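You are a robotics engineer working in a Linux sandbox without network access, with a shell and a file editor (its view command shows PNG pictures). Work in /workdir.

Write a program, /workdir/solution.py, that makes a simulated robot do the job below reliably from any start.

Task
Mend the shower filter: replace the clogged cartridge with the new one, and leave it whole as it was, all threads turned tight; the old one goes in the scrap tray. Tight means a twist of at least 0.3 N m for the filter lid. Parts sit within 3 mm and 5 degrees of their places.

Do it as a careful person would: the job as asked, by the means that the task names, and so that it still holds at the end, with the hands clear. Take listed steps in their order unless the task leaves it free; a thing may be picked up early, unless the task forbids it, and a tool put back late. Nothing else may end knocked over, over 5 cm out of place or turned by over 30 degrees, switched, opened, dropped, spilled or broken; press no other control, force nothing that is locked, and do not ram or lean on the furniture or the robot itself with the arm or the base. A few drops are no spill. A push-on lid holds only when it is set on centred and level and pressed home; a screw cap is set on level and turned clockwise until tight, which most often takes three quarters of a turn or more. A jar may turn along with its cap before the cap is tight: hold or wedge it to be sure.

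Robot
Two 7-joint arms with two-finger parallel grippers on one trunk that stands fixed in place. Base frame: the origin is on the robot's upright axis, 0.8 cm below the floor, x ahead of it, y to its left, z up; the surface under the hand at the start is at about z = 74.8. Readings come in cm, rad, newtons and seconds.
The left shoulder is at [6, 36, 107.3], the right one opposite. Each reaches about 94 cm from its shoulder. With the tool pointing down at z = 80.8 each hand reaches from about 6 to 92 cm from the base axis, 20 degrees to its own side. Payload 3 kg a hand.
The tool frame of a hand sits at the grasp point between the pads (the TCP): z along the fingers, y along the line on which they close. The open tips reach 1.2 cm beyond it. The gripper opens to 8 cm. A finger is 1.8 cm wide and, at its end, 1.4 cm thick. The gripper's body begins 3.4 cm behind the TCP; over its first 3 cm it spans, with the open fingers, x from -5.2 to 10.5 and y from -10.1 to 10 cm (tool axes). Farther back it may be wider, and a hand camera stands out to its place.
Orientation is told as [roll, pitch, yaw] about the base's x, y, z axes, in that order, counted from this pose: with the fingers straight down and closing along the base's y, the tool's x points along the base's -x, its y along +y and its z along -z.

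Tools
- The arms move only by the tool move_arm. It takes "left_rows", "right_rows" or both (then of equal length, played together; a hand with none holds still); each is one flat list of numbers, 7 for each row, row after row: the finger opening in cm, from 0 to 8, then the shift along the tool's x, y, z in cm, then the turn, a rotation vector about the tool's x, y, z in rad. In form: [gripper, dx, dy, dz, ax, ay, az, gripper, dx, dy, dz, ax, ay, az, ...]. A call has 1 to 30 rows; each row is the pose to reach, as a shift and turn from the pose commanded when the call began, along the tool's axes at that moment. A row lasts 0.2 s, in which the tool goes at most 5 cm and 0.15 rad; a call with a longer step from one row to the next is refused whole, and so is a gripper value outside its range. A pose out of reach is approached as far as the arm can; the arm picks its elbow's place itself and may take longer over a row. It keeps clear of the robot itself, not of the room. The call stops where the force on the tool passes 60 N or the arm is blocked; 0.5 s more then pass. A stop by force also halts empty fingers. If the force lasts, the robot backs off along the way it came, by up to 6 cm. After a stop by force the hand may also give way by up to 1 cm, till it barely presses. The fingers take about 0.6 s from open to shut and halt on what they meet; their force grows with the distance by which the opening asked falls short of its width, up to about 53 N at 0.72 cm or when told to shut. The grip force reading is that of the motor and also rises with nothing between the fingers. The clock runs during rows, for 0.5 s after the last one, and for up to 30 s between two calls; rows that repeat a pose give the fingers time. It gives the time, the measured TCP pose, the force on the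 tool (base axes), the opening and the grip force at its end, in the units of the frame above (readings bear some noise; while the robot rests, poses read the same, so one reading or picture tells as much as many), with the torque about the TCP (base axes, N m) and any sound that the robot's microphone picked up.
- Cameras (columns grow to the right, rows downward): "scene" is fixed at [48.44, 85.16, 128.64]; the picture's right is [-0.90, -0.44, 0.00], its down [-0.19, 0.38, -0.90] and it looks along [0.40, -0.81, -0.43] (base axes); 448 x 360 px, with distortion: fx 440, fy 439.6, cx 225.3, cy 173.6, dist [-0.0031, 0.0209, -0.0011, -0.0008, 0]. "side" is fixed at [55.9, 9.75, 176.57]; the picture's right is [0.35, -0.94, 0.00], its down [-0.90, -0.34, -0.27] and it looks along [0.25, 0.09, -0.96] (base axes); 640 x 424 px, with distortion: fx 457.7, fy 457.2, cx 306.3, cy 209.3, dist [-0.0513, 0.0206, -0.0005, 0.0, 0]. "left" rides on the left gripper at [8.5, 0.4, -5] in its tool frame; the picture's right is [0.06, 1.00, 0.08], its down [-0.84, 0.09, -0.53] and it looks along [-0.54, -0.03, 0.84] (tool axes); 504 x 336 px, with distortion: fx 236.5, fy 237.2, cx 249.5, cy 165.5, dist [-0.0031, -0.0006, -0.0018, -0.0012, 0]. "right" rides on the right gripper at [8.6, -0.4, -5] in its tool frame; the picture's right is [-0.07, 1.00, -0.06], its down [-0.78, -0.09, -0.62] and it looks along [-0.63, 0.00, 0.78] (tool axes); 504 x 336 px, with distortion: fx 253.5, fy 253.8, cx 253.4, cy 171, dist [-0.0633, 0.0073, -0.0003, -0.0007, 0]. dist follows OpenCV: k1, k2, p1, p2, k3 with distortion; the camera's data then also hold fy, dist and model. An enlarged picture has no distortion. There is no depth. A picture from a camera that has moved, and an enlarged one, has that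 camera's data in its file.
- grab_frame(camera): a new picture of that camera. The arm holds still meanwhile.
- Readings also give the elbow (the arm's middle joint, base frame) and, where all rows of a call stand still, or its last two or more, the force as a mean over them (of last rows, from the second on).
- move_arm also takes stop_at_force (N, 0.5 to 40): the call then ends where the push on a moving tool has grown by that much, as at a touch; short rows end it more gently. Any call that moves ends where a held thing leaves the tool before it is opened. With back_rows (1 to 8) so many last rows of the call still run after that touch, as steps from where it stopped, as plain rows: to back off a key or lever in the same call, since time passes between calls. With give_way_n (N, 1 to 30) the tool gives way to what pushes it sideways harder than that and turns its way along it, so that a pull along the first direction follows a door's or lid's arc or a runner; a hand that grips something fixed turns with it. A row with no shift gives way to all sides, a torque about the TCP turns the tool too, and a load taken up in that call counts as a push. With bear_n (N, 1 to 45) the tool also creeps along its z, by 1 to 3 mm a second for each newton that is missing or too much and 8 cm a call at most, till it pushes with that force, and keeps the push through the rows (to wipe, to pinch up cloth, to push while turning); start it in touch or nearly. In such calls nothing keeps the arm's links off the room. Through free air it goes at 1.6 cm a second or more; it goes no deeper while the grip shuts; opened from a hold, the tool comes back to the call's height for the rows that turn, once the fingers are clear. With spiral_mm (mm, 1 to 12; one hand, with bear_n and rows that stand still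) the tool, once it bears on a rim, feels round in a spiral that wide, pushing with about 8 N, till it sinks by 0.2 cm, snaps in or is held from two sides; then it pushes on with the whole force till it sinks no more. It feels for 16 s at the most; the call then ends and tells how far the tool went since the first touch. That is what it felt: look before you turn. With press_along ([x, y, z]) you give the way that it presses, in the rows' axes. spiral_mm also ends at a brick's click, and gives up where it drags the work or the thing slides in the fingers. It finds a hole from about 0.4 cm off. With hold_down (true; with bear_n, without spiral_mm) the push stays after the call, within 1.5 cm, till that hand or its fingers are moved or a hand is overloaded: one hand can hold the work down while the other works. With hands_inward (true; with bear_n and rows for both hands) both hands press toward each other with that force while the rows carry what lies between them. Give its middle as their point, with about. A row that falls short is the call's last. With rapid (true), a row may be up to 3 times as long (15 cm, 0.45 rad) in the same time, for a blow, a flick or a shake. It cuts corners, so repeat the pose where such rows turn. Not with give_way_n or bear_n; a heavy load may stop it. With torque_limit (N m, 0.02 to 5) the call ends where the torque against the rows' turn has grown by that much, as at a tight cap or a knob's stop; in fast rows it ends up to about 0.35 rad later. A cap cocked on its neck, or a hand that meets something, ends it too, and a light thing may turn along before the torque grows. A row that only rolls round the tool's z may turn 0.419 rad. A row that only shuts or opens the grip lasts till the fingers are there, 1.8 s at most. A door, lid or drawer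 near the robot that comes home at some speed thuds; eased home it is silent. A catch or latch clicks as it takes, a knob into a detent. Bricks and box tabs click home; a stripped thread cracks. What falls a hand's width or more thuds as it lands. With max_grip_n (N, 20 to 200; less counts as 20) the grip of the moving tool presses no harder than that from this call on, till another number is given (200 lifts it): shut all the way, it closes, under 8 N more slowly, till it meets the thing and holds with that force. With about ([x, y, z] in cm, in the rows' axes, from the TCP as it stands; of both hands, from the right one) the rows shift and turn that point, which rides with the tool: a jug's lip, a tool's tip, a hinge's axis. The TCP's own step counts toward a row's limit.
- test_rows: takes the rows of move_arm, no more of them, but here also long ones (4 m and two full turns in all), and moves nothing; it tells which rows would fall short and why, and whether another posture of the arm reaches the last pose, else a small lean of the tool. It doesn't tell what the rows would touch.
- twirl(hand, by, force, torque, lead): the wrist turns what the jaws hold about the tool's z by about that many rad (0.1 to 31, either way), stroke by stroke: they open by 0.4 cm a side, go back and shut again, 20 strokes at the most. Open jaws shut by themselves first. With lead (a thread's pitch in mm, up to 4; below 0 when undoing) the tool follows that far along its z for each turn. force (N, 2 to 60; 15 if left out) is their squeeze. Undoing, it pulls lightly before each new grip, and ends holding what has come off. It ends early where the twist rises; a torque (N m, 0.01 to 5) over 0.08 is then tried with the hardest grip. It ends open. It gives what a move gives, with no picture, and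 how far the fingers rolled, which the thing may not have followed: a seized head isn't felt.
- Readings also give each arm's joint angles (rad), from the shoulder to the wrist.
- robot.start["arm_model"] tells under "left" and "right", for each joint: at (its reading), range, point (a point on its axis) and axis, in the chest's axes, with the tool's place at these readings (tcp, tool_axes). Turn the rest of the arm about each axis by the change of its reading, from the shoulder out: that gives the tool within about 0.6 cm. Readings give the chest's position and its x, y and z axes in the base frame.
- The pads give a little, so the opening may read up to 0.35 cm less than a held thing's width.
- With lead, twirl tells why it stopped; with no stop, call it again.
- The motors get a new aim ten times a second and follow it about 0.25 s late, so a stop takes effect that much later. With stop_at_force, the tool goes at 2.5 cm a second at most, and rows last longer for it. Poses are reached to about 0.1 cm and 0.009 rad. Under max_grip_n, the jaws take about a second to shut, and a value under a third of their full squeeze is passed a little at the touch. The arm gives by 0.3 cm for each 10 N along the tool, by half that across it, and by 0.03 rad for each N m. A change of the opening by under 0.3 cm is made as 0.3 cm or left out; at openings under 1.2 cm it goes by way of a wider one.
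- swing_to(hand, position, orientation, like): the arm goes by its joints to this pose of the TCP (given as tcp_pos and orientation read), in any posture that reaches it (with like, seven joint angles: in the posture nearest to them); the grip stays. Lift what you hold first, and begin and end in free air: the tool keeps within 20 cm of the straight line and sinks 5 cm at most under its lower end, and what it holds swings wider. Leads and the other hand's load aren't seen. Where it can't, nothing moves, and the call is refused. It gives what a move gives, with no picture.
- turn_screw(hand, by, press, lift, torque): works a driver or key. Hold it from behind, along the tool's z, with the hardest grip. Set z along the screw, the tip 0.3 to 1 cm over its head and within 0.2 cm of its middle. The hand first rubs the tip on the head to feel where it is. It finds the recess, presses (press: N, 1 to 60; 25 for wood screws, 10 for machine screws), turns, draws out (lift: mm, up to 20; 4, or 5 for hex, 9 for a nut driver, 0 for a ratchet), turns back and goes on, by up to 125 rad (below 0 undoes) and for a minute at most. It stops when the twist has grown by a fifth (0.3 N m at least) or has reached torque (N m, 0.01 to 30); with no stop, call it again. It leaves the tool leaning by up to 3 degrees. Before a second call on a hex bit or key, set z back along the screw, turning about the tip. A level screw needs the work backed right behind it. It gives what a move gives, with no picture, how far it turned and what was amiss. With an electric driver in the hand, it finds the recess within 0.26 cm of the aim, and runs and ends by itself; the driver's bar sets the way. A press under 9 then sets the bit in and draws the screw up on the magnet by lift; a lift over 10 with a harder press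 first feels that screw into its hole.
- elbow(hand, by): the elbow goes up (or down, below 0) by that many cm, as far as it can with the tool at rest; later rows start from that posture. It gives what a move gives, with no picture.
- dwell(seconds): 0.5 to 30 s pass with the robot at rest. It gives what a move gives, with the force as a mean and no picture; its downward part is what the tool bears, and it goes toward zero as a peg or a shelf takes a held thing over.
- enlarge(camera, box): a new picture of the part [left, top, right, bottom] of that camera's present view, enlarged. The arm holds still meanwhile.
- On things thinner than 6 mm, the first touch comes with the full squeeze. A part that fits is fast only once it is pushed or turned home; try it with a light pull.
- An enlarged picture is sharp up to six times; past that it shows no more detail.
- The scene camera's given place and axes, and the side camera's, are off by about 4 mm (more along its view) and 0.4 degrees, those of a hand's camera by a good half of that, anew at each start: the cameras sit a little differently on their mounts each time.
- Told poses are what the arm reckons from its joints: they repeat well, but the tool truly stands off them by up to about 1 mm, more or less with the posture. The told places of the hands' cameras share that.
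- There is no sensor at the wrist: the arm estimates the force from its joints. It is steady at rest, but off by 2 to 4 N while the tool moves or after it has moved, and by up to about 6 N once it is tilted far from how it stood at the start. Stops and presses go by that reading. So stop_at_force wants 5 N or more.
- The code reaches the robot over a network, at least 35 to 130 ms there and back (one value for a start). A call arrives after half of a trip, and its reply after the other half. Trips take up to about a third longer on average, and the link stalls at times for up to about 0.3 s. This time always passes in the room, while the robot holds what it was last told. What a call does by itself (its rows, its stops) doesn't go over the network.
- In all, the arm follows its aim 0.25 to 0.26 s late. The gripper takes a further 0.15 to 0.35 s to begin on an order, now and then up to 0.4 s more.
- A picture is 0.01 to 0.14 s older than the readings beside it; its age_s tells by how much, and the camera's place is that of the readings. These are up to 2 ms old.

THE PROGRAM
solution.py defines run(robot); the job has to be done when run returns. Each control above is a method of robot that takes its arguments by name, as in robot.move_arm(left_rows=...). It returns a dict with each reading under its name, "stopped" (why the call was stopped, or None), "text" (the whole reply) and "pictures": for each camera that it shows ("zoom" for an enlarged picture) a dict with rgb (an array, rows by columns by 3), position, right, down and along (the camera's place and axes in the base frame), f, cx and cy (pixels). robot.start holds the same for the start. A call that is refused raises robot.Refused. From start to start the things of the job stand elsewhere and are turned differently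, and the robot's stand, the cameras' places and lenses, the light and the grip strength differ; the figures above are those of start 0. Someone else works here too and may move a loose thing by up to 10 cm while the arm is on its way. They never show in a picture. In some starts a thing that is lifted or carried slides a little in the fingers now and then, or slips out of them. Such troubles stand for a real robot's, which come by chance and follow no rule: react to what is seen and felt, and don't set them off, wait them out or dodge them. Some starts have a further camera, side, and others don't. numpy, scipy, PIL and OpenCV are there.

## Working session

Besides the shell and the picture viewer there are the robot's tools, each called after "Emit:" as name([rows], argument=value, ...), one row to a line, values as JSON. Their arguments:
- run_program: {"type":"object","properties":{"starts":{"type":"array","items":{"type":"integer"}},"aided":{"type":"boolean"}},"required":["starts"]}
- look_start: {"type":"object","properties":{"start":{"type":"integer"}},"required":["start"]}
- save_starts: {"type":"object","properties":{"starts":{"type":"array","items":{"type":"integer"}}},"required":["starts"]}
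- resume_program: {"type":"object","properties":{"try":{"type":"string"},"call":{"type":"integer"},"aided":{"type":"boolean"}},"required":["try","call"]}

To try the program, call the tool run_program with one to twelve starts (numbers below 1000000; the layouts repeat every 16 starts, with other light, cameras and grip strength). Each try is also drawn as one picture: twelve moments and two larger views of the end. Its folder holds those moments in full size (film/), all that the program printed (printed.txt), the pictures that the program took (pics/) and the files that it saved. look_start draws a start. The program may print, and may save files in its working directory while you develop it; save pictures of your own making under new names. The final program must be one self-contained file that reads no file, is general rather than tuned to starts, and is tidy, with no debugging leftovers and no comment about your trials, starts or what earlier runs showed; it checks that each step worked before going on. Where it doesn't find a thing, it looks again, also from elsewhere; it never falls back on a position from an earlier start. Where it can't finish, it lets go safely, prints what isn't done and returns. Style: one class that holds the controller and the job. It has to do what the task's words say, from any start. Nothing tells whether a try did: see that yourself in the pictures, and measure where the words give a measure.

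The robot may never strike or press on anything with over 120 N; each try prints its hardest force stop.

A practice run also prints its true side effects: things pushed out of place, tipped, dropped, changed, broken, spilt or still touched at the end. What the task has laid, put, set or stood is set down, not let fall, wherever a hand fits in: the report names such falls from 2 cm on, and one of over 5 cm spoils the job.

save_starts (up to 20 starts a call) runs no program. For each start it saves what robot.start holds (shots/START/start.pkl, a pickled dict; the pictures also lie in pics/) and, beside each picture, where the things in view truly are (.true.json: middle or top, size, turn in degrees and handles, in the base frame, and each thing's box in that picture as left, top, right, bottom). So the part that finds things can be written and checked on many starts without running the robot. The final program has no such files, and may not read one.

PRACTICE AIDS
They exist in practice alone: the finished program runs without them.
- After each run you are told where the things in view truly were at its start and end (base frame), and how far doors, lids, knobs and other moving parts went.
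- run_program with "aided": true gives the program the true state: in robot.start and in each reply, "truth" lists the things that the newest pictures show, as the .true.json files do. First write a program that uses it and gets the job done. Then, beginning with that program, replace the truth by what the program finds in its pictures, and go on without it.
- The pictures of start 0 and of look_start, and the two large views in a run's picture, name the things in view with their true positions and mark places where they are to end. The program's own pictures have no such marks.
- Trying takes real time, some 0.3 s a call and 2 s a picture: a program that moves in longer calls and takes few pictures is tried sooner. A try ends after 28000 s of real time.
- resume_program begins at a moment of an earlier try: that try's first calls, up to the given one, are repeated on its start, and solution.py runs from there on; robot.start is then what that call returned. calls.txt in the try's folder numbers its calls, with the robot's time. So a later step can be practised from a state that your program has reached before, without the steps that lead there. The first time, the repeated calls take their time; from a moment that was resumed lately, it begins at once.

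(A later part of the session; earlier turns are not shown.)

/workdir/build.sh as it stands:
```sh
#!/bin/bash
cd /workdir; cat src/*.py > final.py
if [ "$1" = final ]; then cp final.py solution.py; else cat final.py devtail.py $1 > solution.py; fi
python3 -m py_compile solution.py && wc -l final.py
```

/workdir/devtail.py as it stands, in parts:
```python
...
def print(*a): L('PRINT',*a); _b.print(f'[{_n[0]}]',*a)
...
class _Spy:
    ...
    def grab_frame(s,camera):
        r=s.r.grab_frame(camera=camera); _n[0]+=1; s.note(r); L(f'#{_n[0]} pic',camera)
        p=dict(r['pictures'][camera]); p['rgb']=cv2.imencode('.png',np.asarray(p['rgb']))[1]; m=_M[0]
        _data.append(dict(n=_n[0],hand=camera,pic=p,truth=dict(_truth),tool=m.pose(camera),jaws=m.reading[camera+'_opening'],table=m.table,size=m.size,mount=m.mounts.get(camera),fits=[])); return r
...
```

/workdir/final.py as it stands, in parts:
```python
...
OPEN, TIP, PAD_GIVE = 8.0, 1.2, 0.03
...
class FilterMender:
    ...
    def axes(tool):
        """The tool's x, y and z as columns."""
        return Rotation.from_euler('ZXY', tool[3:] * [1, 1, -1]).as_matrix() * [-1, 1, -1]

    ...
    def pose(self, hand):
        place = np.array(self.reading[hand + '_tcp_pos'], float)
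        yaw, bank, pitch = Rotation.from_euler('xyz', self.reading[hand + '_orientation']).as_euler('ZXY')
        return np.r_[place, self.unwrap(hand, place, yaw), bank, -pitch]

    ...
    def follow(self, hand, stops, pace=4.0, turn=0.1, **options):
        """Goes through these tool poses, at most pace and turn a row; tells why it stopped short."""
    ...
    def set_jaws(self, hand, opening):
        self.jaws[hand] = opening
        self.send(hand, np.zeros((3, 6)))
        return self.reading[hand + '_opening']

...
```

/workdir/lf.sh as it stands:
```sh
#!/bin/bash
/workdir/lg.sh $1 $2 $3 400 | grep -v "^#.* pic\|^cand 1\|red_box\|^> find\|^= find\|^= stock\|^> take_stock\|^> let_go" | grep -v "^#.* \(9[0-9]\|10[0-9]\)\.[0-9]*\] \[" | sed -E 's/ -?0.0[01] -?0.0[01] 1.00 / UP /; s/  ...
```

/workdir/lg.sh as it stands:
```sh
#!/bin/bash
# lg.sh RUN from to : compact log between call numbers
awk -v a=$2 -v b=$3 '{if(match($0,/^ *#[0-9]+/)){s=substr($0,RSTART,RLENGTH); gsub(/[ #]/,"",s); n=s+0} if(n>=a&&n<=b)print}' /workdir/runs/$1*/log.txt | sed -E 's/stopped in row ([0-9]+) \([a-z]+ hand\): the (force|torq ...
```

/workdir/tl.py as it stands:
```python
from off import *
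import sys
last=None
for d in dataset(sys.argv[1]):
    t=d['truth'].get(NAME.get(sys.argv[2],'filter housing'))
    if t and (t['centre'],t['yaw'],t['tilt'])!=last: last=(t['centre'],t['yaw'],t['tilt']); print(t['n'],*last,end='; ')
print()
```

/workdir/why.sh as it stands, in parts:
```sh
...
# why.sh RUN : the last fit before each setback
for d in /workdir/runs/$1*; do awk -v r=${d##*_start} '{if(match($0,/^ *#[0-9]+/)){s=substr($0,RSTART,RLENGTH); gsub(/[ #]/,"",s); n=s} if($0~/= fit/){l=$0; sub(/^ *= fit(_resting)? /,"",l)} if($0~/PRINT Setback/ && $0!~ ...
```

Emit:
run_program(starts=[120,123,124,125,126,127,128,129,130,131,132,133], aided=true)

```text
start 120: the program ran to its end; ended at 823 s after 387 calls; force stops 0; side effects: none; picture: runs/043_start120/film.png
truly, at the start (base frame, cm): new cartridge middle [81.4, 13.1, 78.9], turned 65.0 degrees; filter lid middle [80.6, -5.6, 83.4], turned -91.0 degrees; scrap tray top [82.7, -21.6, 74.9], turned 85.0 degrees; filter housing middle [80.6, -5.6, 78.2], turned -91.0 degrees; scrap tray middle [82.7, -21.6, 76.0], turned 85.0 degrees
truly, at the end (base frame, cm): new cartridge middle [80.8, -5.6, 79.6], turned 46.0 degrees; filter lid middle [80.8, -5.5, 83.4], turned 135.0 degrees; clogged cartridge middle [81.9, -21.4, 79.2], turned -46.0 degrees; scrap tray top [82.8, -21.6, 74.9], turned 85.0 degrees; scrap tray middle [82.8, -21.6, 76.0], turned 85.0 degrees; filter housing middle [80.8, -5.5, 78.2], turned -65.0 degrees
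[242] Setback: the new cartridge does not go on the housing.
[251] While setting down: something is in the way under the new cartridge.
[387] The filter is mended.

start 123: the program ran to its end; ended at 652 s after 300 calls; force stops 0; side effects: none; picture: runs/043_start123/film.png
truly, at the start (base frame, cm): new cartridge middle [76.8, 33.8, 80.1], turned 164.0 degrees; filter lid middle [78.4, 13.7, 85.2], turned -12.0 degrees; scrap tray top [84.0, -6.3, 75.6], turned 91.0 degrees
truly, at the end (base frame, cm): new cartridge middle [78.6, 13.4, 80.9], turned 151.0 degrees; filter lid middle [78.6, 13.5, 85.1], turned -160.0 degrees; clogged cartridge middle [83.6, -6.5, 80.5], turned -52.0 degrees; scrap tray top [84.0, -6.3, 75.6], turned 91.0 degrees; filter housing middle [78.6, 13.5, 79.3], turned -51.0 degrees; shower filter kit board middle [81.6, 12.5, 74.6], turned -84.0 degrees; scrap tray middle [84.0, -6.3, 76.8], turned 91.0 degrees
[300] The filter is mended.

start 124: the program ran to its end; ended at 792 s after 348 calls; force stops 0; side effects: none; picture: runs/043_start124/film.png
truly, at the start (base frame, cm): new cartridge middle [77.1, 31.0, 80.8], turned 141.0 degrees; filter lid middle [79.7, 14.2, 85.8], turned -74.0 degrees; scrap tray top [83.2, -5.8, 76.4], turned 100.0 degrees; scrap tray middle [83.2, -5.8, 77.5], turned 100.0 degrees; filter housing middle [79.7, 14.2, 80.1], turned -74.0 degrees; shower filter kit board middle [82.0, 11.6, 75.5], turned -85.0 degrees
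truly, at the end (base frame, cm): new cartridge middle [79.6, 14.2, 81.6], turned 129.0 degrees; filter lid middle [79.7, 14.2, 85.8], turned -174.0 degrees; clogged cartridge middle [83.5, -5.5, 81.2], turned -70.0 degrees; scrap tray top [83.2, -5.8, 76.4], turned 100.0 degrees; filter housing middle [79.7, 14.2, 80.1], turned -63.0 degrees; shower filter kit board middle [82.0, 11.6, 75.5], turned -85.0 degrees; scrap tray middle [83.2, -5.8, 77.5], turned 100.0 degrees
[173] Setback: the new cartridge has slipped out.
[233] Setback: the lid is not where it was.
[348] The filter is mended.

start 125: the program ran to its end; ended at 735 s after 338 calls; force stops 0; side effects: none; picture: runs/043_start125/film.png
truly, at the start (base frame, cm): new cartridge middle [80.1, 28.1, 80.6], turned -60.0 degrees; filter lid middle [79.2, 7.5, 85.8], turned -95.0 degrees; scrap tray top [81.4, -11.6, 76.1], turned 91.0 degrees; filter housing middle [79.2, 7.5, 79.9], turned -95.0 degrees; shower filter kit board middle [82.1, 6.5, 75.1], turned -89.0 degrees; scrap tray middle [81.4, -11.6, 77.2], turned 91.0 degrees
truly, at the end (base frame, cm): new cartridge middle [79.2, 7.3, 81.5], turned -73.0 degrees; filter lid middle [79.2, 7.4, 85.8], turned -16.0 degrees; clogged cartridge middle [81.0, -11.2, 81.0], turned -60.0 degrees; scrap tray top [81.4, -11.6, 76.1], turned 91.0 degrees; filter housing middle [79.2, 7.4, 79.9], turned -73.0 degrees; scrap tray middle [81.4, -11.6, 77.2], turned 91.0 degrees; shower filter kit board middle [82.1, 6.5, 75.1], turned -89.0 degrees
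[338] The filter is mended.

start 126: the program ran to its end; ended at 1327 s after 586 calls; force stops 1, the hardest at 62 N; side effects: none; picture: runs/043_start126/film.png
truly, at the start (base frame, cm): new cartridge middle [75.0, 29.7, 79.5], turned 92.0 degrees; filter lid middle [77.9, 11.1, 84.3], turned -71.0 degrees; scrap tray top [81.5, -5.4, 75.3], turned 99.0 degrees; scrap tray middle [81.5, -5.4, 76.5], turned 99.0 degrees; filter housing middle [77.9, 11.1, 78.8], turned -71.0 degrees; shower filter kit board middle [81.2, 10.4, 74.3], turned -85.0 degrees
truly, at the end (base frame, cm): new cartridge middle [78.1, 11.0, 80.3], turned 158.0 degrees; filter lid middle [78.0, 11.0, 84.3], turned -155.0 degrees; clogged cartridge middle [81.5, -5.2, 79.9], turned 79.0 degrees; scrap tray top [81.5, -5.4, 75.3], turned 99.0 degrees; filter housing middle [78.0, 11.0, 78.8], turned 161.0 degrees; shower filter kit board middle [81.2, 10.4, 74.3], turned -85.0 degrees; scrap tray middle [81.5, -5.4, 76.5], turned 99.0 degrees
[103] Setback: the lid is still on its thread.
[407] Setback: the new cartridge does not go on the housing.
[416] While setting down: something is in the way under the new cartridge.
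[586] The filter is mended.

start 127: the program ran to its end; ended at 3458 s after 1261 calls; force stops 0; side effects: filter lid on the floor; filter housing was pushed out of place; picture: runs/043_start127/film.png
truly, at the start (base frame, cm): new cartridge middle [79.7, 21.4, 80.2], turned -60.0 degrees; filter lid middle [78.8, -2.4, 85.2], turned 175.0 degrees; scrap tray top [81.2, -18.9, 76.1], turned 95.0 degrees; scrap tray middle [81.2, -18.9, 77.2], turned 95.0 degrees
truly, at the end (base frame, cm): new cartridge middle [79.7, 21.4, 80.2], turned -60.0 degrees; filter lid middle [77.1, -31.4, 3.1], turned -47.0 degrees; clogged cartridge middle [64.1, 1.0, 79.9], turned 34.0 degrees; scrap tray top [81.2, -18.9, 76.1], turned 95.0 degrees; scrap tray middle [81.2, -18.9, 77.2], turned 95.0 degrees; filter housing middle [64.1, 1.0, 78.4], turned 34.0 degrees
[168] Setback: the right hand has no proper grip.
[271] Setback: the lid is not to be seen.
[368] Setback: the lid is not to be seen.
[463] Setback: the lid is not to be seen.
[559] Setback: the lid is not to be seen.
[659] Setback: the lid is not to be seen.
[762] Setback: the lid is not to be seen.
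[862] Setback: the lid is not to be seen.
[962] Setback: the lid is not to be seen.
[1061] Setback: the lid is not to be seen.
[1161] Setback: the lid is not to be seen.
[1260] Setback: the lid is not to be seen.
[1261] Not done: putting the old cartridge in the tray, seating the new cartridge, screwing the lid tight, putting the filter back.

start 128: the program ran to its end; ended at 685 s after 312 calls; force stops 0; side effects: none; picture: runs/043_start128/film.png
truly, at the start (base frame, cm): new cartridge middle [74.9, 33.3, 80.8], turned -83.0 degrees; filter lid middle [78.9, 15.1, 86.1], turned -121.0 degrees; scrap tray top [82.0, -5.0, 76.4], turned 97.0 degrees; scrap tray middle [82.0, -5.0, 77.6], turned 97.0 degrees
truly, at the end (base frame, cm): new cartridge middle [79.0, 14.9, 81.6], turned -93.0 degrees; filter lid middle [78.9, 14.9, 85.8], turned -73.0 degrees; clogged cartridge middle [82.4, -4.7, 81.2], turned -73.0 degrees; scrap tray top [82.0, -5.0, 76.4], turned 97.0 degrees; filter housing middle [78.9, 14.9, 80.1], turned -67.0 degrees; shower filter kit board middle [81.0, 12.8, 75.4], turned -83.0 degrees; scrap tray middle [82.0, -5.0, 77.6], turned 97.0 degrees
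[312] The filter is mended.

start 129: the program ran to its end; ended at 1149 s after 508 calls; force stops 0; side effects: none; picture: runs/043_start129/film.png
truly, at the start (base frame, cm): new cartridge middle [77.6, 34.0, 80.0], turned 126.0 degrees; filter lid middle [80.3, 11.2, 85.1], turned 141.0 degrees; scrap tray top [82.5, -8.2, 75.7], turned 93.0 degrees; scrap tray middle [82.5, -8.2, 76.8], turned 93.0 degrees; filter housing middle [80.3, 11.2, 79.3], turned -101.0 degrees; shower filter kit board middle [82.5, 10.3, 74.8], turned -87.0 degrees
truly, at the end (base frame, cm): new cartridge middle [80.6, 11.4, 80.8], turned 105.0 degrees; filter lid middle [80.5, 11.5, 84.9], turned 91.0 degrees; clogged cartridge middle [82.9, -8.0, 80.4], turned -98.0 degrees; scrap tray top [82.7, -8.2, 75.7], turned 93.0 degrees; filter housing middle [80.5, 11.5, 79.3], turned -102.0 degrees; shower filter kit board middle [82.5, 10.3, 74.8], turned -87.0 degrees; scrap tray middle [82.7, -8.2, 76.8], turned 93.0 degrees
[184] Setback: the right hand has no proper grip.
[508] The filter is mended.

start 130: the program ran to its end; ended at 691 s after 321 calls; force stops 1, the hardest at 64 N; side effects: none; picture: runs/043_start130/film.png
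truly, at the start (base frame, cm): new cartridge middle [82.5, 22.1, 80.6], turned -123.0 degrees; filter lid middle [80.1, 5.9, 85.3], turned -106.0 degrees; scrap tray top [84.3, -12.0, 76.5], turned 87.0 degrees; filter housing middle [80.1, 5.9, 79.9], turned -106.0 degrees; scrap tray middle [84.3, -12.0, 77.7], turned 87.0 degrees
truly, at the end (base frame, cm): new cartridge middle [80.4, 5.9, 81.4], turned -147.0 degrees; filter lid middle [80.3, 6.0, 85.3], turned -125.0 degrees; clogged cartridge middle [84.8, -11.7, 81.0], turned -103.0 degrees; scrap tray top [84.3, -12.0, 76.5], turned 87.0 degrees; filter housing middle [80.3, 6.0, 79.9], turned -111.0 degrees; scrap tray middle [84.3, -12.0, 77.7], turned 87.0 degrees
[321] The filter is mended.

start 131: the program ran to its end; ended at 808 s after 361 calls; force stops 0; side effects: none; picture: runs/043_start131/film.png
truly, at the start (base frame, cm): new cartridge middle [77.5, 32.2, 79.8], turned -42.0 degrees; filter lid middle [80.3, 14.0, 84.2], turned -85.0 degrees; scrap tray top [84.3, -2.3, 75.9], turned 97.0 degrees; scrap tray middle [84.3, -2.3, 76.9], turned 97.0 degrees
truly, at the end (base frame, cm): new cartridge middle [80.4, 13.9, 80.5], turned -73.0 degrees; filter lid middle [80.4, 14.0, 84.2], turned -118.0 degrees; clogged cartridge middle [84.5, -2.0, 80.1], turned -94.0 degrees; scrap tray top [84.3, -2.3, 75.9], turned 97.0 degrees; filter housing middle [80.4, 14.0, 79.1], turned -90.0 degrees; shower filter kit board middle [82.7, 13.7, 74.9], turned -84.0 degrees
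[111] Setback: the filter is not where it was.
[361] The filter is mended.

start 132: the program ran to its end; ended at 2338 s after 858 calls; force stops 0; side effects: filter housing tipped; filter housing was pushed out of place; picture: runs/043_start132/film.png
truly, at the start (base frame, cm): new cartridge middle [75.3, 31.4, 80.3], turned -102.0 degrees; filter lid middle [80.3, 11.8, 85.5], turned 15.0 degrees; scrap tray top [83.8, -3.6, 75.9], turned 97.0 degrees
truly, at the end (base frame, cm): new cartridge middle [75.3, 31.4, 80.3], turned -102.0 degrees; filter lid middle [64.3, -21.1, 77.4], turned 70.0 degrees; clogged cartridge middle [65.8, -9.7, 77.1], turned 1.0 degrees; scrap tray top [83.8, -3.6, 75.9], turned 97.0 degrees; shower filter kit board middle [81.4, 14.0, 75.0], turned -83.0 degrees; filter housing middle [65.6, -3.4, 77.3], turned -1.0 degrees
[103] Setback: the lid is still on its thread.
[255] Setback: the old cartridge has slipped out.
[297] Setback: the old cartridge is out of reach.
[345] Setback: the left hand has no proper grip.
[388] Setback: the old cartridge is out of reach.
[505] Setback: the old cartridge is out of reach.
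[546] Setback: the old cartridge is out of reach.
[589] Setback: the old cartridge is out of reach.
[630] Setback: the old cartridge is out of reach.
[671] Setback: the old cartridge is out of reach.
[712] Setback: the old cartridge is out of reach.
[817] Setback: the old cartridge is out of reach.
[857] Setback: the old cartridge is out of reach.
[858] Not done: putting the old cartridge in the tray, seating the new cartridge, screwing the lid tight, putting the filter back.

start 133: the program ran to its end; ended at 743 s after 345 calls; force stops 0; side effects: none; picture: runs/043_start133/film.png
truly, at the start (base frame, cm): new cartridge middle [79.8, 30.0, 79.4], turned -106.0 degrees; filter lid middle [79.2, 4.7, 84.8], turned 161.0 degrees; scrap tray top [82.2, -10.7, 74.9], turned 85.0 degrees; scrap tray middle [82.2, -10.7, 76.0], turned 85.0 degrees; filter housing middle [79.2, 4.7, 78.6], turned -91.0 degrees
truly, at the end (base frame, cm): new cartridge middle [79.4, 4.5, 80.2], turned -130.0 degrees; filter lid middle [79.3, 4.5, 84.6], turned -36.0 degrees; clogged cartridge middle [81.6, -10.8, 79.8], turned -37.0 degrees; scrap tray top [82.2, -10.7, 74.9], turned 85.0 degrees; scrap tray middle [82.2, -10.7, 76.0], turned 85.0 degrees; filter housing middle [79.3, 4.5, 78.6], turned -61.0 degrees; shower filter kit board middle [82.8, 5.9, 73.9], turned -89.0 degrees
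[345] The filter is mended.
```

```bash
cd /workdir && ./lg.sh 043_start127 128 170 150 | grep -v " pic"| sed -E 's/ t[0-9.]+ / /; s/truth@[0-9]+/T/; s/ -?0.0[01] -?0.0[01] 1.00 / UP /' | tail -48; python3 tl.py 043_start127 lid | cut -c1-900 | tr ';' '\n' | tail -7 | tr '\n' ';'
```

```text
#128 r n22 [62.84 -20.0 77.54] [-0.002 -0.002 -2.655] F [1.3 -0.5 -0.8] tw 0.00 o 6.5 
#129 r n3 [62.85 -20.01 77.54] [-0.002 -0.002 -2.655] F [1.3 -0.4 -0.3] tw 0.01 o 5.6 
#130 r n3 [62.85 -20.01 77.54] [0.0 -0.002 -2.655] F [1.3 -0.3 -0.5] tw 0.01 o 8.0 
= fit lid ([63.48 -21.02 74.74 UP 0.93 0.00],0.40) T [63.4 -21.1] foot 74.5 tilt 2 yaw 99.0
#132 r n3 [62.85 -20.01 77.54] [0.0 -0.002 -2.655] F [1.2 -0.5 -0.5] tw 0.01 o 6.5 
#133 r n22 [62.79 -20.01 77.53] [0.004 -0.002 -2.965] F [1.4 -0.4 0.2] tw -0.09 o 6.5 
#134 r n3 [62.77 -19.99 77.56] [0.0 0.002 -2.964] F [1.3 0.1 -0.4] tw -0.03 o 5.6 
#135 r n3 [62.77 -19.99 77.55] [0.002 0.002 -2.964] F [1.2 0.1 -0.4] tw -0.04 o 8.0 
= fit lid ([62.98 -21.22 74.64 UP 0.93 0.00],0.42) T [63.0 -21.2] foot 74.6 tilt 2 yaw 81.0
#137 r n3 [62.77 -19.99 77.55] [0.002 0.002 -2.964] F [1.4 0.1 -0.4] tw -0.03 o 6.5 
#138 r n22 [62.75 -20.03 77.56] [0.0 0.0 -2.66] F [0.3 -0.2 -0.5] tw -0.09 o 6.48 
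#139 r n3 [62.77 -20.06 77.56] [0.0 0.0 -2.662] F [0.4 -0.7 -0.2] tw -0.10 o 5.6 
#140 r n3 [62.76 -20.06 77.56] [0.0 0.0 -2.662] F [0.2 -0.8 -0.3] tw -0.10 o 8.0 
= fit lid ([63.46 -21.05 74.78 UP 0.93 0.00],0.41) T [63.3 -21.1] foot 74.6 tilt 2 yaw 98.0
#142 r n3 [62.77 -20.06 77.56] [0.0 0.0 -2.662] F [0.4 -0.6 -0.5] tw -0.09 o 6.48 
#143 r n22 [62.75 -20.01 77.56] [0.0 -0.003 -2.958] F [0.9 0.1 -0.2] tw -0.06 o 6.5 
#144 r n3 [62.83 -19.98 77.52] [0.003 -0.002 -2.958] F [1.4 0.4 -1.2] tw -0.05 o 5.6 
#145 r n3 [62.83 -19.98 77.51] [0.003 -0.002 -2.958] F [1.3 0.3 -1.3] tw -0.04 o 8.0 
= fit lid ([63.07 -21.21 74.60 UP 0.93 0.00],0.43) T [63.0 -21.2] foot 74.6 tilt 1 yaw 81.0
#147 r n3 [62.83 -19.98 77.52] [0.003 -0.002 -2.958] F [1.5 0.3 -1.2] tw -0.04 o 6.48 
#148 r n22 [62.74 -20.06 77.55] [0.002 0.0 -2.665] F [0.8 -0.3 -1.4] tw 0.00 o 6.48 
#149 r n3 [62.73 -20.06 77.56] [0.002 0.0 -2.665] F [0.7 0.6 -1.2] tw -0.06 o 5.6 
#150 r n3 [62.73 -20.07 77.55] [0.002 0.0 -2.665] F [0.8 0.6 -1.6] tw -0.07 o 8.0 
= fit_resting lid ([63.41 -21.07 74.71 UP 0.93 0.00],0.44) T [63.3 -21.1] foot 74.6 tilt 1 yaw 98.0
#152 r n4 [62.72 -20.04 83.58] [0.002 0.0 -2.665] F [1.1 0.5 -1.9] tw -0.10 o 8.0 
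> discard_old
> pull_old
> hold_housing
#153 r n24 [62.41 -25.57 101.03] [0.0 0.0 1.808] F [1.2 -1.0 -1.6] tw -0.12 o 8.0 
#154 r n21 [62.0 -30.97 105.57] [0.002 0.0 0.002] F [1.1 0.0 -1.6] tw -0.07 o 8.0 
#155 l n24 [63.42 16.21 99.7] [0.014 1.018 1.044] F [-0.5 0.6 -0.9] tw -0.06 o 8.0 
#156 l n17 [64.04 8.32 80.12] [-0.199 1.551 1.368] F [-0.7 0.3 -1.0] tw -0.12 o 8.0 
= fit_resting clogged ([63.92 0.46 74.59 UP 0.93 0.00],0.48) T [64.0 0.4] foot 74.6 tilt 0 yaw 34.0 | part@157 foot 75.3 yaw 34.0
#158 l n1 [63.94 6.0 80.08] [-0.173 1.552 1.405] F [-0.9 1.8 -1.6] tw -0.19 o 8.0 
#159 l n11 [63.87 0.92 80.2] [0.052 1.55 1.622] F [-1.0 0.1 -1.5] tw -0.15 o 8.0 
#160 l n3 [63.87 0.92 80.21] [0.099 1.55 1.669] F [-0.8 -0.1 -1.6] tw -0.14 o 5.36 
#161 r n24 [63.71 -4.71 97.31] [0.0 -0.55 1.449] F [1.3 0.2 -1.1] tw -0.08 o 8.0 
#162 r n5 [63.9 -2.26 87.96] [0.001 -0.602 1.562] F [1.6 0.8 0.3] tw 0.04 o 8.0 
#163 r n10 [63.84 -0.77 85.59] [0.0 -0.598 1.571] F [0.4 0.9 0.8] tw -0.08 o 8.0 STOP8 force
#164 r n11 [63.77 -0.54 85.39] [0.004 -0.599 1.569] F [-0.2 0.6 3.1] tw 0.01 o 8.0 STOP4 force
#165 r n10 [63.94 -0.39 84.78] [0.002 -0.593 1.567] F [2.7 -1.4 0.3] tw 0.05 o 7.98 STOP6 force
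#166 r n7 [63.95 -0.17 84.73] [-0.007 -0.597 1.571] F [1.8 -0.2 0.0] tw -0.00 o 8.0 STOP5 force
#167 r n6 [63.94 -0.13 84.69] [-0.003 -0.609 1.578] F [2.0 1.3 -0.2] tw 0.01 o 8.0 STOP4 force
#168 r n3 [63.73 -0.11 84.72] [0.005 -0.604 1.574] F [-4.1 -0.6 3.5] tw -0.05 o 6.28 
PRINT Setback: the right hand has no proper grip.
> let_go
#169 r n3 [63.86 -0.23 84.85] [0.005 -0.601 1.574] F [4.5 -0.2 -1.1] tw -0.08 o 7.96 
#170 r n24 [62.17 -26.12 103.83] [0.003 -0.106 0.25] F [1.6 0.0 -1.9] tw -0.01 o 7.98 
 141 [63.3, -21.1, 77.4] 98.0 2; 146 [63.0, -21.2, 77.4] 81.0 1; 151 [63.3, -21.1, 77.4] 98.0 1; 157 [62.0, -29.8, 105.4] -110.0 1; 177 [58.8, -15.8, 105.3] -110.0 4; 181 [77.1, -31.4, 3.1] -47.0 147; ;
```

```bash
cd /workdir && for d in runs/04[0-3]_*; do awk -v r=${d##*/} '/ o 8.0 | o 7.9[0-9] /{o=NR} / [lr] n(2[0-4]|1[0-9]|[5-9]) .* o [5-7]\.[0-9]+ $/{ if(p==NR-1 && NR-o<5) printf "%s %s%s; ", r, $1, $3 } / n3 .* o [5-7]\./{p=NR}' $d/log.txt; done; echo; ./lg.sh 043_start127 117 123 150; cat > hook_peel.py <<'EOF'
def _hook(m):
    def mend():
        h='right'; R=m.robot.r; m.jaws[h]=OPEN; t0=m.pose(h)
        def st(name):
            m.set_jaws(h,OPEN); t=[t for t in R.grab_frame(camera=h)['truth'] if t['name']=='filter lid'][0]; tl=m.pose(h)
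            a=(np.array(t['centre'])-tl[:3])@m.axes(tl); print(name,a.round(2),t['tilt'],t['yaw'],m.reading[h+'_opening']); return a[1]
        def go(*ws):
            out=[]
            for w in ws: s=m.follow(h,[t0+w],0.4,0.05); out.append((round(m.reading[h+'_force'][2]),s and s[:20]))
            print('  ',out)
        a=st('start')
        for name,ws in VAR:
            go(*ws,np.zeros(6)); st(' open'); m.set_jaws(h,0)
            if abs(st(name))<0.6: break
    m.mend=mend
VAR=[('bank.12',[[0,0,0,0,.12,0],[0,0,0,0,-.12,0]]),('bank.2',[[0,0,0,0,.2,0],[0,0,0,0,-.2,0]]),('bank.3',[[0,0,0,0,.3,0],[0,0,0,0,-.3,0]]),('lean.3',[[0,0,0,0,0,.3],[0,0,0,0,0,-.3]])]
EOF
./build.sh hook_peel.py
```

```text
040_start19 #68r; 040_start19 #74r; 040_start19 #80r; 040_start19 #86r; 040_start19 #90r; 040_start19 #92r; 040_start19 #98r; 040_start19 #104r; 040_start19 #110r; 040_start19 #116r; 040_start19 #122r; 040_start19 #128r; 040_start19 #132r; 040_start19 #134r; 040_start19 #140r; 040_start19 #146r; 040_start19 #152r; 040_start19 #158r; 040_start19 #162r; 040_start19 #164r; 040_start19 #170r; 040_start19 #176r; 040_start19 #182r; 040_start19 #329r; 040_start19 #333r; 040_start19 #337r; 040_start19 #341r; 040_start19 #345r; 040_start19 #349r; 040_start19 #353r; 040_start19 #357r; 040_start19 #361r; 040_start19 #389r; 040_start19 #395r; 040_start19 #401r; 040_start19 #407r; 040_start19 #413r; 040_start19 #419r; 040_start19 #425r; 040_start19 #431r; 040_start19 #437r; 040_start19 #443r; 040_start19 #449r; 040_start19 #455r; 040_start19 #461r; 040_start19 #467r; 040_start19 #473r; 040_start19 #479r; 040_start19 #485r; 040_start19 #491r; 040_start19 #495r; 040_start19 #497r; 040_start19 #503r; 040_start21 #69r; 040_start21 #73r; 040_start21 #75r; 040_start21 #79r; 040_start21 #81r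; 040_start21 #87r; 040_start21 #91r; 040_start21 #93r; 040_start21 #99r; 040_start21 #103r; 040_start21 #105r; 040_start21 #111r; 040_start21 #115r; 040_start21 #117r; 040_start21 #121r; 040_start21 #123r; 040_start21 #129r; 040_start21 #133r; 040_start21 #135r; 040_start21 #139r; 040_start21 #141r; 040_start21 #147r; 040_start21 #153r; 040_start21 #159r; 040_start21 #163r; 040_start21 #165r; 040_start21 #171r; 040_start21 #175r; 040_start21 #177r; 040_start21 #183r; 040_start21 #231r; 040_start21 #322r; 040_start21 #326r; 040_start21 #330r; 040_start21 #332r; 040_start21 #334r; 040_start21 #336r; 040_start21 #338r; 040_start21 #340r; 040_start21 #342r; 040_start21 #344r; 040_start21 #346r; 040_start21 #348r; 040_start21 #350r; 040_start21 #354r; 040_start21 #358r; 040_start21 #360r; 040_start21 #362r; 040_start21 #364r; 040_start21 #366r; 040_start21 #370r; 040_start21 #372r; 040_start21 #374r; 040_start21 #378r; 040_start21 #387r; 040_start21 #402r; 040_start21 #406r; 040_start21 #410r; 040_start21 #412r; 040_start21 #416r; 040_start21 #418r; 040_start21 #424r; 040_start21 #430r; 040_start21 #434r; 040_start21 #436r; 040_start21 #440r; 040_start21 #442r; 040_start21 #448r; 040_start21 #454r; 040_start21 #458r; 040_start21 #460r; 040_start21 #464r; 040_start21 #466r; 040_start21 #472r; 040_start21 #478r; 040_start21 #482r; 040_start21 #484r; 040_start21 #488r; 040_start21 #490r; 040_start21 #496r; 040_start21 #500r; 040_start21 #502r; 040_start21 #508r; 040_start21 #514r; 040_start21 #518r; 040_start21 #520r; 040_start21 #524r; 040_start21 #526r; 040_start21 #530r; 040_start21 #532r; 040_start21 #536r; 040_start21 #538r; 040_start21 #542r; 040_start21 #544r; 040_start21 #548r; 040_start21 #550r; 040_start23 #37l; 040_start23 #100r; 040_start23 #106r; 040_start23 #112r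; 040_start23 #118r; 040_start23 #124r; 040_start23 #130r; 040_start23 #136r; 040_start23 #142r; 040_start23 #148r; 040_start23 #154r; 040_start23 #160r; 040_start23 #164r; 040_start23 #166r; 040_start23 #172r; 040_start23 #178r; 040_start23 #184r; 040_start23 #190r; 040_start23 #194r; 040_start23 #196r; 040_start23 #202r; 040_start23 #206r; 040_start23 #208r; 040_start23 #214r; 040_start23 #218r; 040_start23 #220r; 040_start23 #362r; 040_start23 #366r; 040_start23 #370r; 040_start23 #374r; 040_start23 #378r; 040_start23 #382r; 040_start23 #386r; 040_start23 #390r; 040_start23 #394r; 040_start23 #398r; 040_start23 #402r; 040_start23 #406r; 040_start23 #436r; 040_start23 #442r; 040_start23 #448r; 040_start23 #454r; 040_start23 #460r; 040_start23 #466r; 040_start23 #472r; 040_start23 #478r; 040_start23 #484r; 040_start23 #490r; 040_start23 #496r; 040_start23 #500r; 040_start23 #502r; 040_start23 #508r; 040_start23 #514r; 040_start23 #520r; 040_start23 #526r; 040_start23 #532r; 040_start23 #538r; 040_start23 #542r; 040_start23 #544r; 040_start23 #550r; 040_start23 #556r; 040_start23 #562r; 040_start23 #568r; 040_start29 #68r; 040_start29 #74r; 040_start29 #80r; 040_start29 #86r; 040_start29 #92r; 040_start29 #98r; 040_start29 #104r; 040_start29 #110r; 040_start29 #116r; 040_start29 #122r; 040_start29 #126r; 040_start29 #128r; 040_start29 #134r; 040_start29 #140r; 040_start29 #146r; 040_start29 #152r; 040_start29 #158r; 040_start29 #164r; 040_start29 #170r; 040_start29 #176r; 040_start29 #182r; 040_start29 #188r; 040_start29 #194r; 040_start29 #200r; 040_start29 #206r; 040_start29 #210r; 040_start29 #212r; 040_start29 #218r; 040_start29 #360r; 040_start29 #364r; 040_start29 #368r; 040_start29 #372r; 040_start29 #376r; 040_start29 #380r; 040_start29 #384r; 040_start29 #388r;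 040_start29 #392r; 040_start29 #396r; 040_start29 #400r; 040_start29 #404r; 040_start29 #408r; 040_start29 #412r; 040_start29 #421r; 040_start29 #436r; 040_start29 #440r; 040_start29 #446r; 040_start29 #452r; 040_start29 #458r; 040_start29 #464r; 040_start29 #470r; 040_start29 #476r; 040_start29 #482r; 040_start29 #488r; 040_start29 #494r; 040_start29 #500r; 040_start29 #506r; 040_start29 #512r; 040_start29 #518r; 040_start29 #524r; 040_start29 #530r; 040_start29 #536r; 040_start29 #542r; 040_start29 #548r; 040_start29 #554r; 040_start29 #560r; 040_start29 #566r; 040_start29 #572r; 040_start29 #578r; 040_start29 #584r; 041_start100 #229r; 041_start100 #233r; 041_start100 #255r; 041_start100 #257r; 041_start101 #65r; 041_start101 #69r; 041_start101 #71r; 041_start101 #73r; 041_start101 #75r; 041_start101 #146r; 041_start101 #255r; 041_start101 #259r; 041_start101 #261r; 041_start101 #263r; 041_start101 #265r; 041_start101 #267r; 041_start101 #269r; 041_start101 #271r; 041_start101 #273r; 041_start101 #275r; 041_start101 #277r; 041_start101 #279r; 041_start101 #281r; 041_start101 #283r; 041_start101 #285r; 041_start101 #287r; 041_start101 #289r; 041_start101 #291r; 041_start101 #293r; 041_start101 #295r; 041_start101 #297r; 041_start101 #299r; 041_start101 #301r; 041_start101 #303r; 041_start101 #305r; 041_start101 #307r; 041_start101 #309r; 041_start101 #311r; 041_start101 #313r; 041_start101 #325r; 041_start102 #64r; 041_start102 #68r; 041_start102 #70r; 041_start102 #72r; 041_start102 #74r; 041_start102 #146r; 041_start102 #180l; 041_start102 #270r; 041_start102 #274r; 041_start102 #276r; 041_start102 #278r; 041_start102 #280r; 041_start102 #282r; 041_start102 #284r; 041_start102 #286r; 041_start102 #288r; 041_start102 #290r; 041_start102 #292r; 041_start102 #294r; 041_start102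 #296r; 041_start102 #298r; 041_start102 #300r; 041_start102 #302r; 041_start102 #304r; 041_start102 #306r; 041_start102 #308r; 041_start102 #313r; 041_start102 #324r; 041_start103 #65r; 041_start103 #69r; 041_start103 #71r; 041_start103 #73r; 041_start103 #75r; 041_start103 #146r; 041_start103 #238r; 041_start103 #242r; 041_start103 #244r; 041_start103 #246r; 041_start103 #248r; 041_start103 #250r; 041_start103 #252r; 041_start103 #254r; 041_start103 #256r; 041_start103 #258r; 041_start103 #260r; 041_start103 #262r; 041_start103 #264r; 041_start103 #266r; 041_start103 #268r; 041_start103 #270r; 041_start103 #272r; 041_start103 #274r; 041_start103 #276r; 041_start103 #278r; 041_start103 #280r; 041_start103 #282r; 041_start103 #284r; 041_start103 #286r; 041_start103 #288r; 041_start103 #299r; 041_start103 #306r; 041_start104 #65r; 041_start104 #69r; 041_start104 #149l; 041_start104 #154l; 041_start104 #164l; 041_start104 #278r; 041_start104 #282r; 041_start104 #308r; 041_start104 #310r; 041_start105 #69r; 041_start105 #73r; 041_start105 #251r; 041_start105 #255r; 041_start105 #259r; 041_start105 #261r; 041_start105 #263r; 041_start105 #267r; 041_start105 #269r; 041_start105 #271r; 041_start105 #275r; 041_start105 #277r; 041_start105 #279r; 041_start105 #281r; 041_start105 #283r; 041_start105 #292r; 041_start106 #68r; 041_start106 #72r; 041_start106 #74r; 041_start106 #259r; 041_start107 #65r; 041_start107 #69r; 041_start107 #71r; 041_start107 #73r; 041_start107 #75r; 041_start107 #138r; 041_start107 #148l; 041_start108 #68r; 041_start108 #70r; 041_start108 #72r; 041_start108 #137r; 041_start109 #70r; 041_start109 #72r; 041_start109 #148r; 041_start109 #150r; 041_start109 #196r; 041_start109 #198r; 041_start109 #208r; 041_start109 #210r; 041_start109 #214r; 041_start109 #216r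; 041_start109 #232r; 041_start109 #234r; 041_start109 #256r; 041_start109 #258r; 041_start109 #280r; 041_start109 #282r; 041_start109 #292r; 041_start109 #294r; 041_start109 #348r; 041_start109 #373l; 041_start109 #521r; 041_start109 #525r; 041_start109 #531r; 041_start109 #533r; 041_start109 #575r; 041_start110 #65r; 041_start110 #69r; 041_start110 #71r; 041_start110 #73r; 041_start110 #75r; 041_start110 #146r; 041_start110 #236r; 041_start110 #240r; 041_start110 #242r; 041_start110 #244r; 041_start110 #246r; 041_start110 #248r; 041_start110 #250r; 041_start110 #252r; 041_start110 #254r; 041_start110 #256r; 041_start110 #258r; 041_start110 #260r; 041_start110 #262r; 041_start110 #264r; 041_start110 #266r; 041_start110 #268r; 041_start110 #270r; 041_start110 #272r; 041_start110 #274r; 041_start110 #276r; 041_start110 #278r; 041_start110 #280r; 041_start110 #282r; 041_start110 #284r; 041_start110 #286r; 041_start110 #288r; 041_start110 #290r; 041_start110 #297r; 041_start111 #65r; 041_start111 #69r; 041_start111 #71r; 041_start111 #73r; 041_start111 #138r; 041_start111 #229r; 041_start111 #233r; 041_start111 #237r; 041_start111 #241r; 041_start111 #243r; 041_start111 #245r; 041_start111 #249r; 041_start111 #253r; 041_start111 #255r; 041_start111 #257r; 041_start111 #261r; 041_start111 #265r; 042_start106 #68r; 042_start106 #72r; 042_start106 #74r; 042_start106 #172l; 042_start106 #267r; 042_start106 #282r; 042_start106 #284r; 042_start106 #286r; 042_start106 #288r; 042_start106 #290r; 042_start106 #292r; 042_start106 #294r; 042_start106 #298r; 042_start106 #300r; 042_start106 #302r; 042_start106 #304r; 042_start106 #306r; 042_start106 #320r; 042_start112 #68r; 042_start112 #72r; 042_start112 #146l; 042_start112 #187l; 042_start112 #294r; 042_start112 #296r; 042_start112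 #298r; 042_start112 #300r; 042_start112 #302r; 042_start112 #306r; 042_start112 #308r; 042_start112 #310r; 042_start112 #312r; 042_start112 #314r; 042_start112 #318r; 042_start112 #322r; 042_start112 #326r; 042_start112 #330r; 042_start112 #334r; 042_start112 #336r; 042_start112 #338r; 042_start112 #340r; 042_start113 #68r; 042_start113 #72r; 042_start113 #74r; 042_start113 #138r; 042_start113 #232r; 042_start113 #234r; 042_start113 #236r; 042_start113 #240r; 042_start113 #242r; 042_start113 #244r; 042_start113 #246r; 042_start113 #248r; 042_start113 #250r; 042_start113 #252r; 042_start113 #254r; 042_start113 #256r; 042_start113 #258r; 042_start113 #260r; 042_start113 #264r; 042_start113 #274r; 042_start114 #64r; 042_start114 #68r; 042_start114 #70r; 042_start114 #72r; 042_start114 #74r; 042_start114 #131r; 042_start114 #157r; 042_start114 #161r; 042_start114 #165r; 042_start114 #167r; 042_start114 #171r; 042_start114 #173r; 042_start114 #177r; 042_start114 #179r; 042_start114 #183r; 042_start114 #185r; 042_start114 #189r; 042_start114 #191r; 042_start114 #195r; 042_start114 #197r; 042_start114 #201r; 042_start114 #203r; 042_start114 #207r; 042_start114 #209r; 042_start114 #213r; 042_start114 #215r; 042_start114 #219r; 042_start114 #221r; 042_start114 #225r; 042_start114 #227r; 042_start114 #231r; 042_start114 #233r; 042_start114 #237r; 042_start114 #239r; 042_start114 #243r; 042_start114 #245r; 042_start114 #293r; 042_start114 #384r; 042_start114 #388r; 042_start114 #390r; 042_start114 #392r; 042_start114 #394r; 042_start114 #396r; 042_start114 #398r; 042_start114 #400r; 042_start114 #402r; 042_start114 #404r; 042_start114 #406r; 042_start114 #408r; 042_start114 #410r; 042_start114 #412r; 042_start114 #414r; 042_start114 #416r; 042_start114 #418r; 042_start114 #420r; 042_start114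 #422r; 042_start114 #424r; 042_start114 #426r; 042_start114 #428r; 042_start114 #430r; 042_start114 #443r; 042_start115 #86r; 042_start115 #90r; 042_start115 #92r; 042_start115 #94r; 042_start115 #96r; 042_start115 #168r; 042_start115 #348r; 042_start115 #352r; 042_start115 #354r; 042_start115 #356r; 042_start115 #358r; 042_start115 #360r; 042_start115 #362r; 042_start115 #364r; 042_start115 #366r; 042_start115 #368r; 042_start115 #370r; 042_start115 #372r; 042_start115 #374r; 042_start115 #376r; 042_start115 #378r; 042_start115 #380r; 042_start115 #382r; 042_start115 #384r; 042_start115 #386r; 042_start115 #393r; 042_start116 #68r; 042_start116 #70r; 042_start116 #72r; 042_start116 #74r; 042_start116 #137r; 042_start116 #151l; 042_start116 #372r; 042_start116 #376r; 042_start116 #380r; 042_start116 #382r; 042_start116 #384r; 042_start116 #388r; 042_start116 #392r; 042_start116 #396r; 042_start116 #398r; 042_start116 #400r; 042_start116 #404r; 042_start116 #408r; 042_start116 #410r; 042_start116 #412r; 042_start116 #414r; 042_start116 #416r; 042_start117 #69r; 042_start117 #71r; 042_start117 #73r; 042_start117 #75r; 042_start117 #162r; 042_start117 #340r; 042_start117 #342r; 042_start117 #344r; 042_start117 #346r; 042_start117 #348r; 042_start117 #350r; 042_start117 #352r; 042_start117 #356r; 042_start117 #358r; 042_start117 #360r; 042_start117 #362r; 042_start117 #364r; 042_start117 #366r; 042_start117 #368r; 042_start117 #370r; 042_start117 #372r; 042_start117 #376r; 042_start117 #378r; 042_start117 #380r; 042_start117 #382r; 042_start117 #384r; 042_start117 #386r; 042_start117 #388r; 042_start117 #392r; 042_start117 #394r; 042_start117 #407r; 042_start118 #64r; 042_start118 #68r; 042_start118 #70r; 042_start118 #72r; 042_start118 #74r; 042_start118 #146r; 042_start121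 #77r; 042_start121 #81r; 042_start121 #83r; 042_start121 #85r; 042_start121 #87r; 042_start121 #136r; 042_start121 #199r; 042_start121 #298r; 042_start121 #302r; 042_start121 #304r; 042_start121 #306r; 042_start121 #308r; 042_start121 #310r; 042_start121 #312r; 042_start121 #314r; 042_start121 #316r; 042_start121 #323r; 042_start122 #68r; 042_start122 #70r; 042_start122 #72r; 042_start122 #232r; 042_start122 #234r; 042_start122 #236r; 042_start122 #240r; 042_start122 #242r; 042_start122 #244r; 042_start122 #246r; 042_start122 #248r; 042_start122 #252r; 042_start122 #254r; 042_start122 #256r; 042_start122 #258r; 042_start122 #265r; 043_start120 #78r; 043_start120 #82r; 043_start120 #86r; 043_start120 #88r; 043_start120 #256l; 043_start120 #317r; 043_start120 #321r; 043_start120 #325r; 043_start120 #329r; 043_start120 #333r; 043_start120 #335r; 043_start120 #337r; 043_start120 #341r; 043_start120 #345r; 043_start120 #349r; 043_start120 #353r; 043_start123 #66r; 043_start123 #70r; 043_start123 #72r; 043_start123 #74r; 043_start123 #76r; 043_start123 #140r; 043_start123 #233r; 043_start123 #237r; 043_start123 #239r; 043_start123 #241r; 043_start123 #243r; 043_start123 #245r; 043_start123 #247r; 043_start123 #249r; 043_start123 #251r; 043_start123 #253r; 043_start123 #255r; 043_start123 #257r; 043_start123 #259r; 043_start123 #261r; 043_start123 #263r; 043_start123 #265r; 043_start123 #267r; 043_start123 #274r; 043_start124 #69r; 043_start124 #71r; 043_start124 #73r; 043_start124 #75r; 043_start124 #140r; 043_start124 #175l; 043_start124 #289r; 043_start124 #293r; 043_start124 #295r; 043_start124 #297r; 043_start124 #301r; 043_start124 #303r; 043_start124 #305r; 043_start124 #307r; 043_start124 #309r; 043_start124 #313r; 043_start124 #315r; 043_start125 #71r; 043_start125 #73r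; 043_start125 #155r; 043_start125 #253r; 043_start125 #255r; 043_start125 #312r; 043_start126 #109r; 043_start126 #135r; 043_start126 #139r; 043_start126 #143r; 043_start126 #145r; 043_start126 #173r; 043_start126 #175r; 043_start126 #179r; 043_start126 #181r; 043_start126 #185r; 043_start126 #187r; 043_start126 #197r; 043_start126 #199r; 043_start126 #221r; 043_start126 #223r; 043_start126 #245r; 043_start126 #247r; 043_start126 #251r; 043_start126 #253r; 043_start126 #421l; 043_start127 #70r; 043_start127 #74r; 043_start127 #76r; 043_start127 #123r; 043_start127 #128r; 043_start127 #133r; 043_start127 #138r; 043_start127 #143r; 043_start127 #148r; 043_start127 #170r; 043_start127 #173l; 043_start128 #65r; 043_start128 #69r; 043_start128 #71r; 043_start128 #73r; 043_start128 #75r; 043_start128 #139r; 043_start128 #232r; 043_start128 #236r; 043_start128 #238r; 043_start128 #240r; 043_start128 #242r; 043_start128 #244r; 043_start128 #246r; 043_start128 #248r; 043_start128 #250r; 043_start128 #252r; 043_start128 #254r; 043_start128 #256r; 043_start128 #258r; 043_start128 #260r; 043_start128 #262r; 043_start128 #264r; 043_start128 #266r; 043_start128 #268r; 043_start128 #270r; 043_start128 #272r; 043_start128 #274r; 043_start128 #276r; 043_start128 #278r; 043_start128 #286r; 043_start129 #79r; 043_start129 #81r; 043_start129 #83r; 043_start129 #85r; 043_start129 #141r; 043_start129 #146r; 043_start129 #151r; 043_start129 #156r; 043_start129 #161r; 043_start129 #166r; 043_start129 #441r; 043_start129 #445r; 043_start129 #447r; 043_start129 #449r; 043_start129 #453r; 043_start129 #455r; 043_start129 #457r; 043_start129 #461r; 043_start129 #465r; 043_start129 #467r; 043_start129 #469r; 043_start129 #473r; 043_start130 #65r; 043_start130 #69r; 043_start130 #71r; 043_start130 #73r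; 043_start130 #75r; 043_start130 #147r; 043_start131 #65r; 043_start131 #69r; 043_start131 #71r; 043_start131 #73r; 043_start131 #75r; 043_start131 #113r; 043_start131 #188r; 043_start131 #275r; 043_start131 #286r; 043_start131 #290r; 043_start131 #292r; 043_start131 #294r; 043_start131 #296r; 043_start131 #298r; 043_start131 #300r; 043_start131 #302r; 043_start131 #304r; 043_start131 #306r; 043_start131 #308r; 043_start131 #310r; 043_start131 #312r; 043_start131 #314r; 043_start131 #316r; 043_start131 #318r; 043_start131 #320r; 043_start131 #322r; 043_start131 #324r; 043_start131 #326r; 043_start131 #328r; 043_start131 #335r; 043_start132 #65r; 043_start132 #69r; 043_start132 #71r; 043_start132 #73r; 043_start132 #75r; 043_start132 #109r; 043_start132 #135r; 043_start132 #139r; 043_start132 #143r; 043_start132 #145r; 043_start132 #149r; 043_start132 #151r; 043_start132 #155r; 043_start132 #157r; 043_start132 #161r; 043_start132 #163r; 043_start132 #167r; 043_start132 #169r; 043_start132 #173r; 043_start132 #175r; 043_start132 #179r; 043_start132 #181r; 043_start132 #185r; 043_start132 #187r; 043_start132 #191r; 043_start132 #193r; 043_start132 #241r; 043_start132 #257r; 043_start132 #347l; 043_start133 #70r; 043_start133 #72r; 043_start133 #74r; 043_start133 #76r; 043_start133 #80l; 043_start133 #252r; 043_start133 #256r; 043_start133 #258r; 043_start133 #260r; 043_start133 #264r; 043_start133 #268r; 043_start133 #270r; 043_start133 #272r; 043_start133 #274r; 043_start133 #276r; 043_start133 #280r; 043_start133 #282r; 043_start133 #284r; 043_start133 #288r; 043_start133 #292r; 043_start133 #296r; 043_start133 #298r; 043_start133 #300r; 043_start133 #304r; 043_start133 #319r; 
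#117 t253.3 r n2 [62.74 -19.98 80.33] [0.0 -0.005 -2.81] F [0.1 -0.4 -2.2] tw -0.10 o 5.6 
#118 t256.1 r n18 [62.79 -20.03 77.55] [0.002 0.0 -2.811] F [0.5 0.5 0.1] tw -0.12 o 5.6 STOP11 force
#119 t257.4 r n14 [62.79 -20.02 77.55] [0.002 0.0 -2.811] F [0.4 0.9 -0.1] tw -0.03 o 5.6 STOP4 force
> release lid [62.85 -20.02 74.68 -0.00 0.00 1.00 0.93 0.00]
#120 t259.0 r n3 [62.78 -20.02 77.55] [0.002 0.0 -2.811] F [0.7 0.9 -0.8] tw -0.03 o 8.0 
#121 pic right
= fit lid ([63.26 -21.11 74.76 -0.00 0.00 1.00 0.93 0.00],0.39) truth@121 [63.1 -21.2] foot 74.6 tilt 2 yaw 90.0
#122 t260.7 r n3 [62.74 -20.01 77.55] [0.002 0.0 -2.811] F [0.7 0.9 -1.7] tw -0.04 o 6.5 
#123 t265.7 r n22 [62.72 -20.04 77.54] [0.005 0.002 -2.963] F [1.7 -0.8 0.7] tw -0.10 o 6.5 
1195 final.py
```

Emit:
resume_program(try="043_start127", call=120, aided=true)

```text
start 127: the program ran to its end; ended at 305 s after 34 calls; force stops 0; side effects: filter housing was pushed out of place; filter lid is still touched; picture: runs/044_start127/film.png
truly, at the start (base frame, cm): new cartridge middle [79.7, 21.4, 80.2], turned -60.0 degrees; filter lid middle [78.8, -2.4, 85.2], turned 175.0 degrees; scrap tray top [81.2, -18.9, 76.1], turned 95.0 degrees; scrap tray middle [81.2, -18.9, 77.2], turned 95.0 degrees
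truly, at the end (base frame, cm): new cartridge middle [79.7, 21.4, 80.2], turned -60.0 degrees; filter lid middle [63.5, -21.2, 77.4], turned 90.0 degrees; clogged cartridge middle [64.0, 0.4, 79.8], turned 34.0 degrees; scrap tray top [81.2, -18.9, 76.1], turned 95.0 degrees; scrap tray middle [81.2, -18.9, 77.2], turned 95.0 degrees; filter housing middle [64.0, 0.4, 78.4], turned 34.0 degrees; shower filter kit board middle [82.6, -2.5, 75.2], turned -94.0 degrees; sauna pail kit board middle [75.0, -2.0, 48.9], turned -94.0 degrees; filter leaflet middle [105.4, -5.9, 87.8], turned -87.0 degrees
[1] start [-0.09  1.23  0.13] 2 90.0 8.0
[4]    [(-2, None), (8, None), (6, None)]
[5]  open [-0.01  1.16  0.05] 3 90.0 7.98
[7] bank.12 [0.03 1.19 0.15] 2 90.0 8.0
[10]    [(1, None), (15, None), (14, None)]
[11]  open [0.05 1.16 0.17] 2 90.0 8.0
[13] bank.2 [-0.07  1.2   0.17] 2 90.0 8.0
[16]    [(9, None), (19, None), (16, None)]
[17]  open [-0.02  1.08 -0.59] 19 90.0 8.0
[19] bank.3 [0.01 1.25 0.17] 2 90.0 8.0
[22]    [(19, None), (21, None), (16, None)]
[23]  open [ 0.06  1.11 -0.71] 19 89.0 8.0
[25] lean.3 [-0.02  1.16  0.15] 2 90.0 7.98
```

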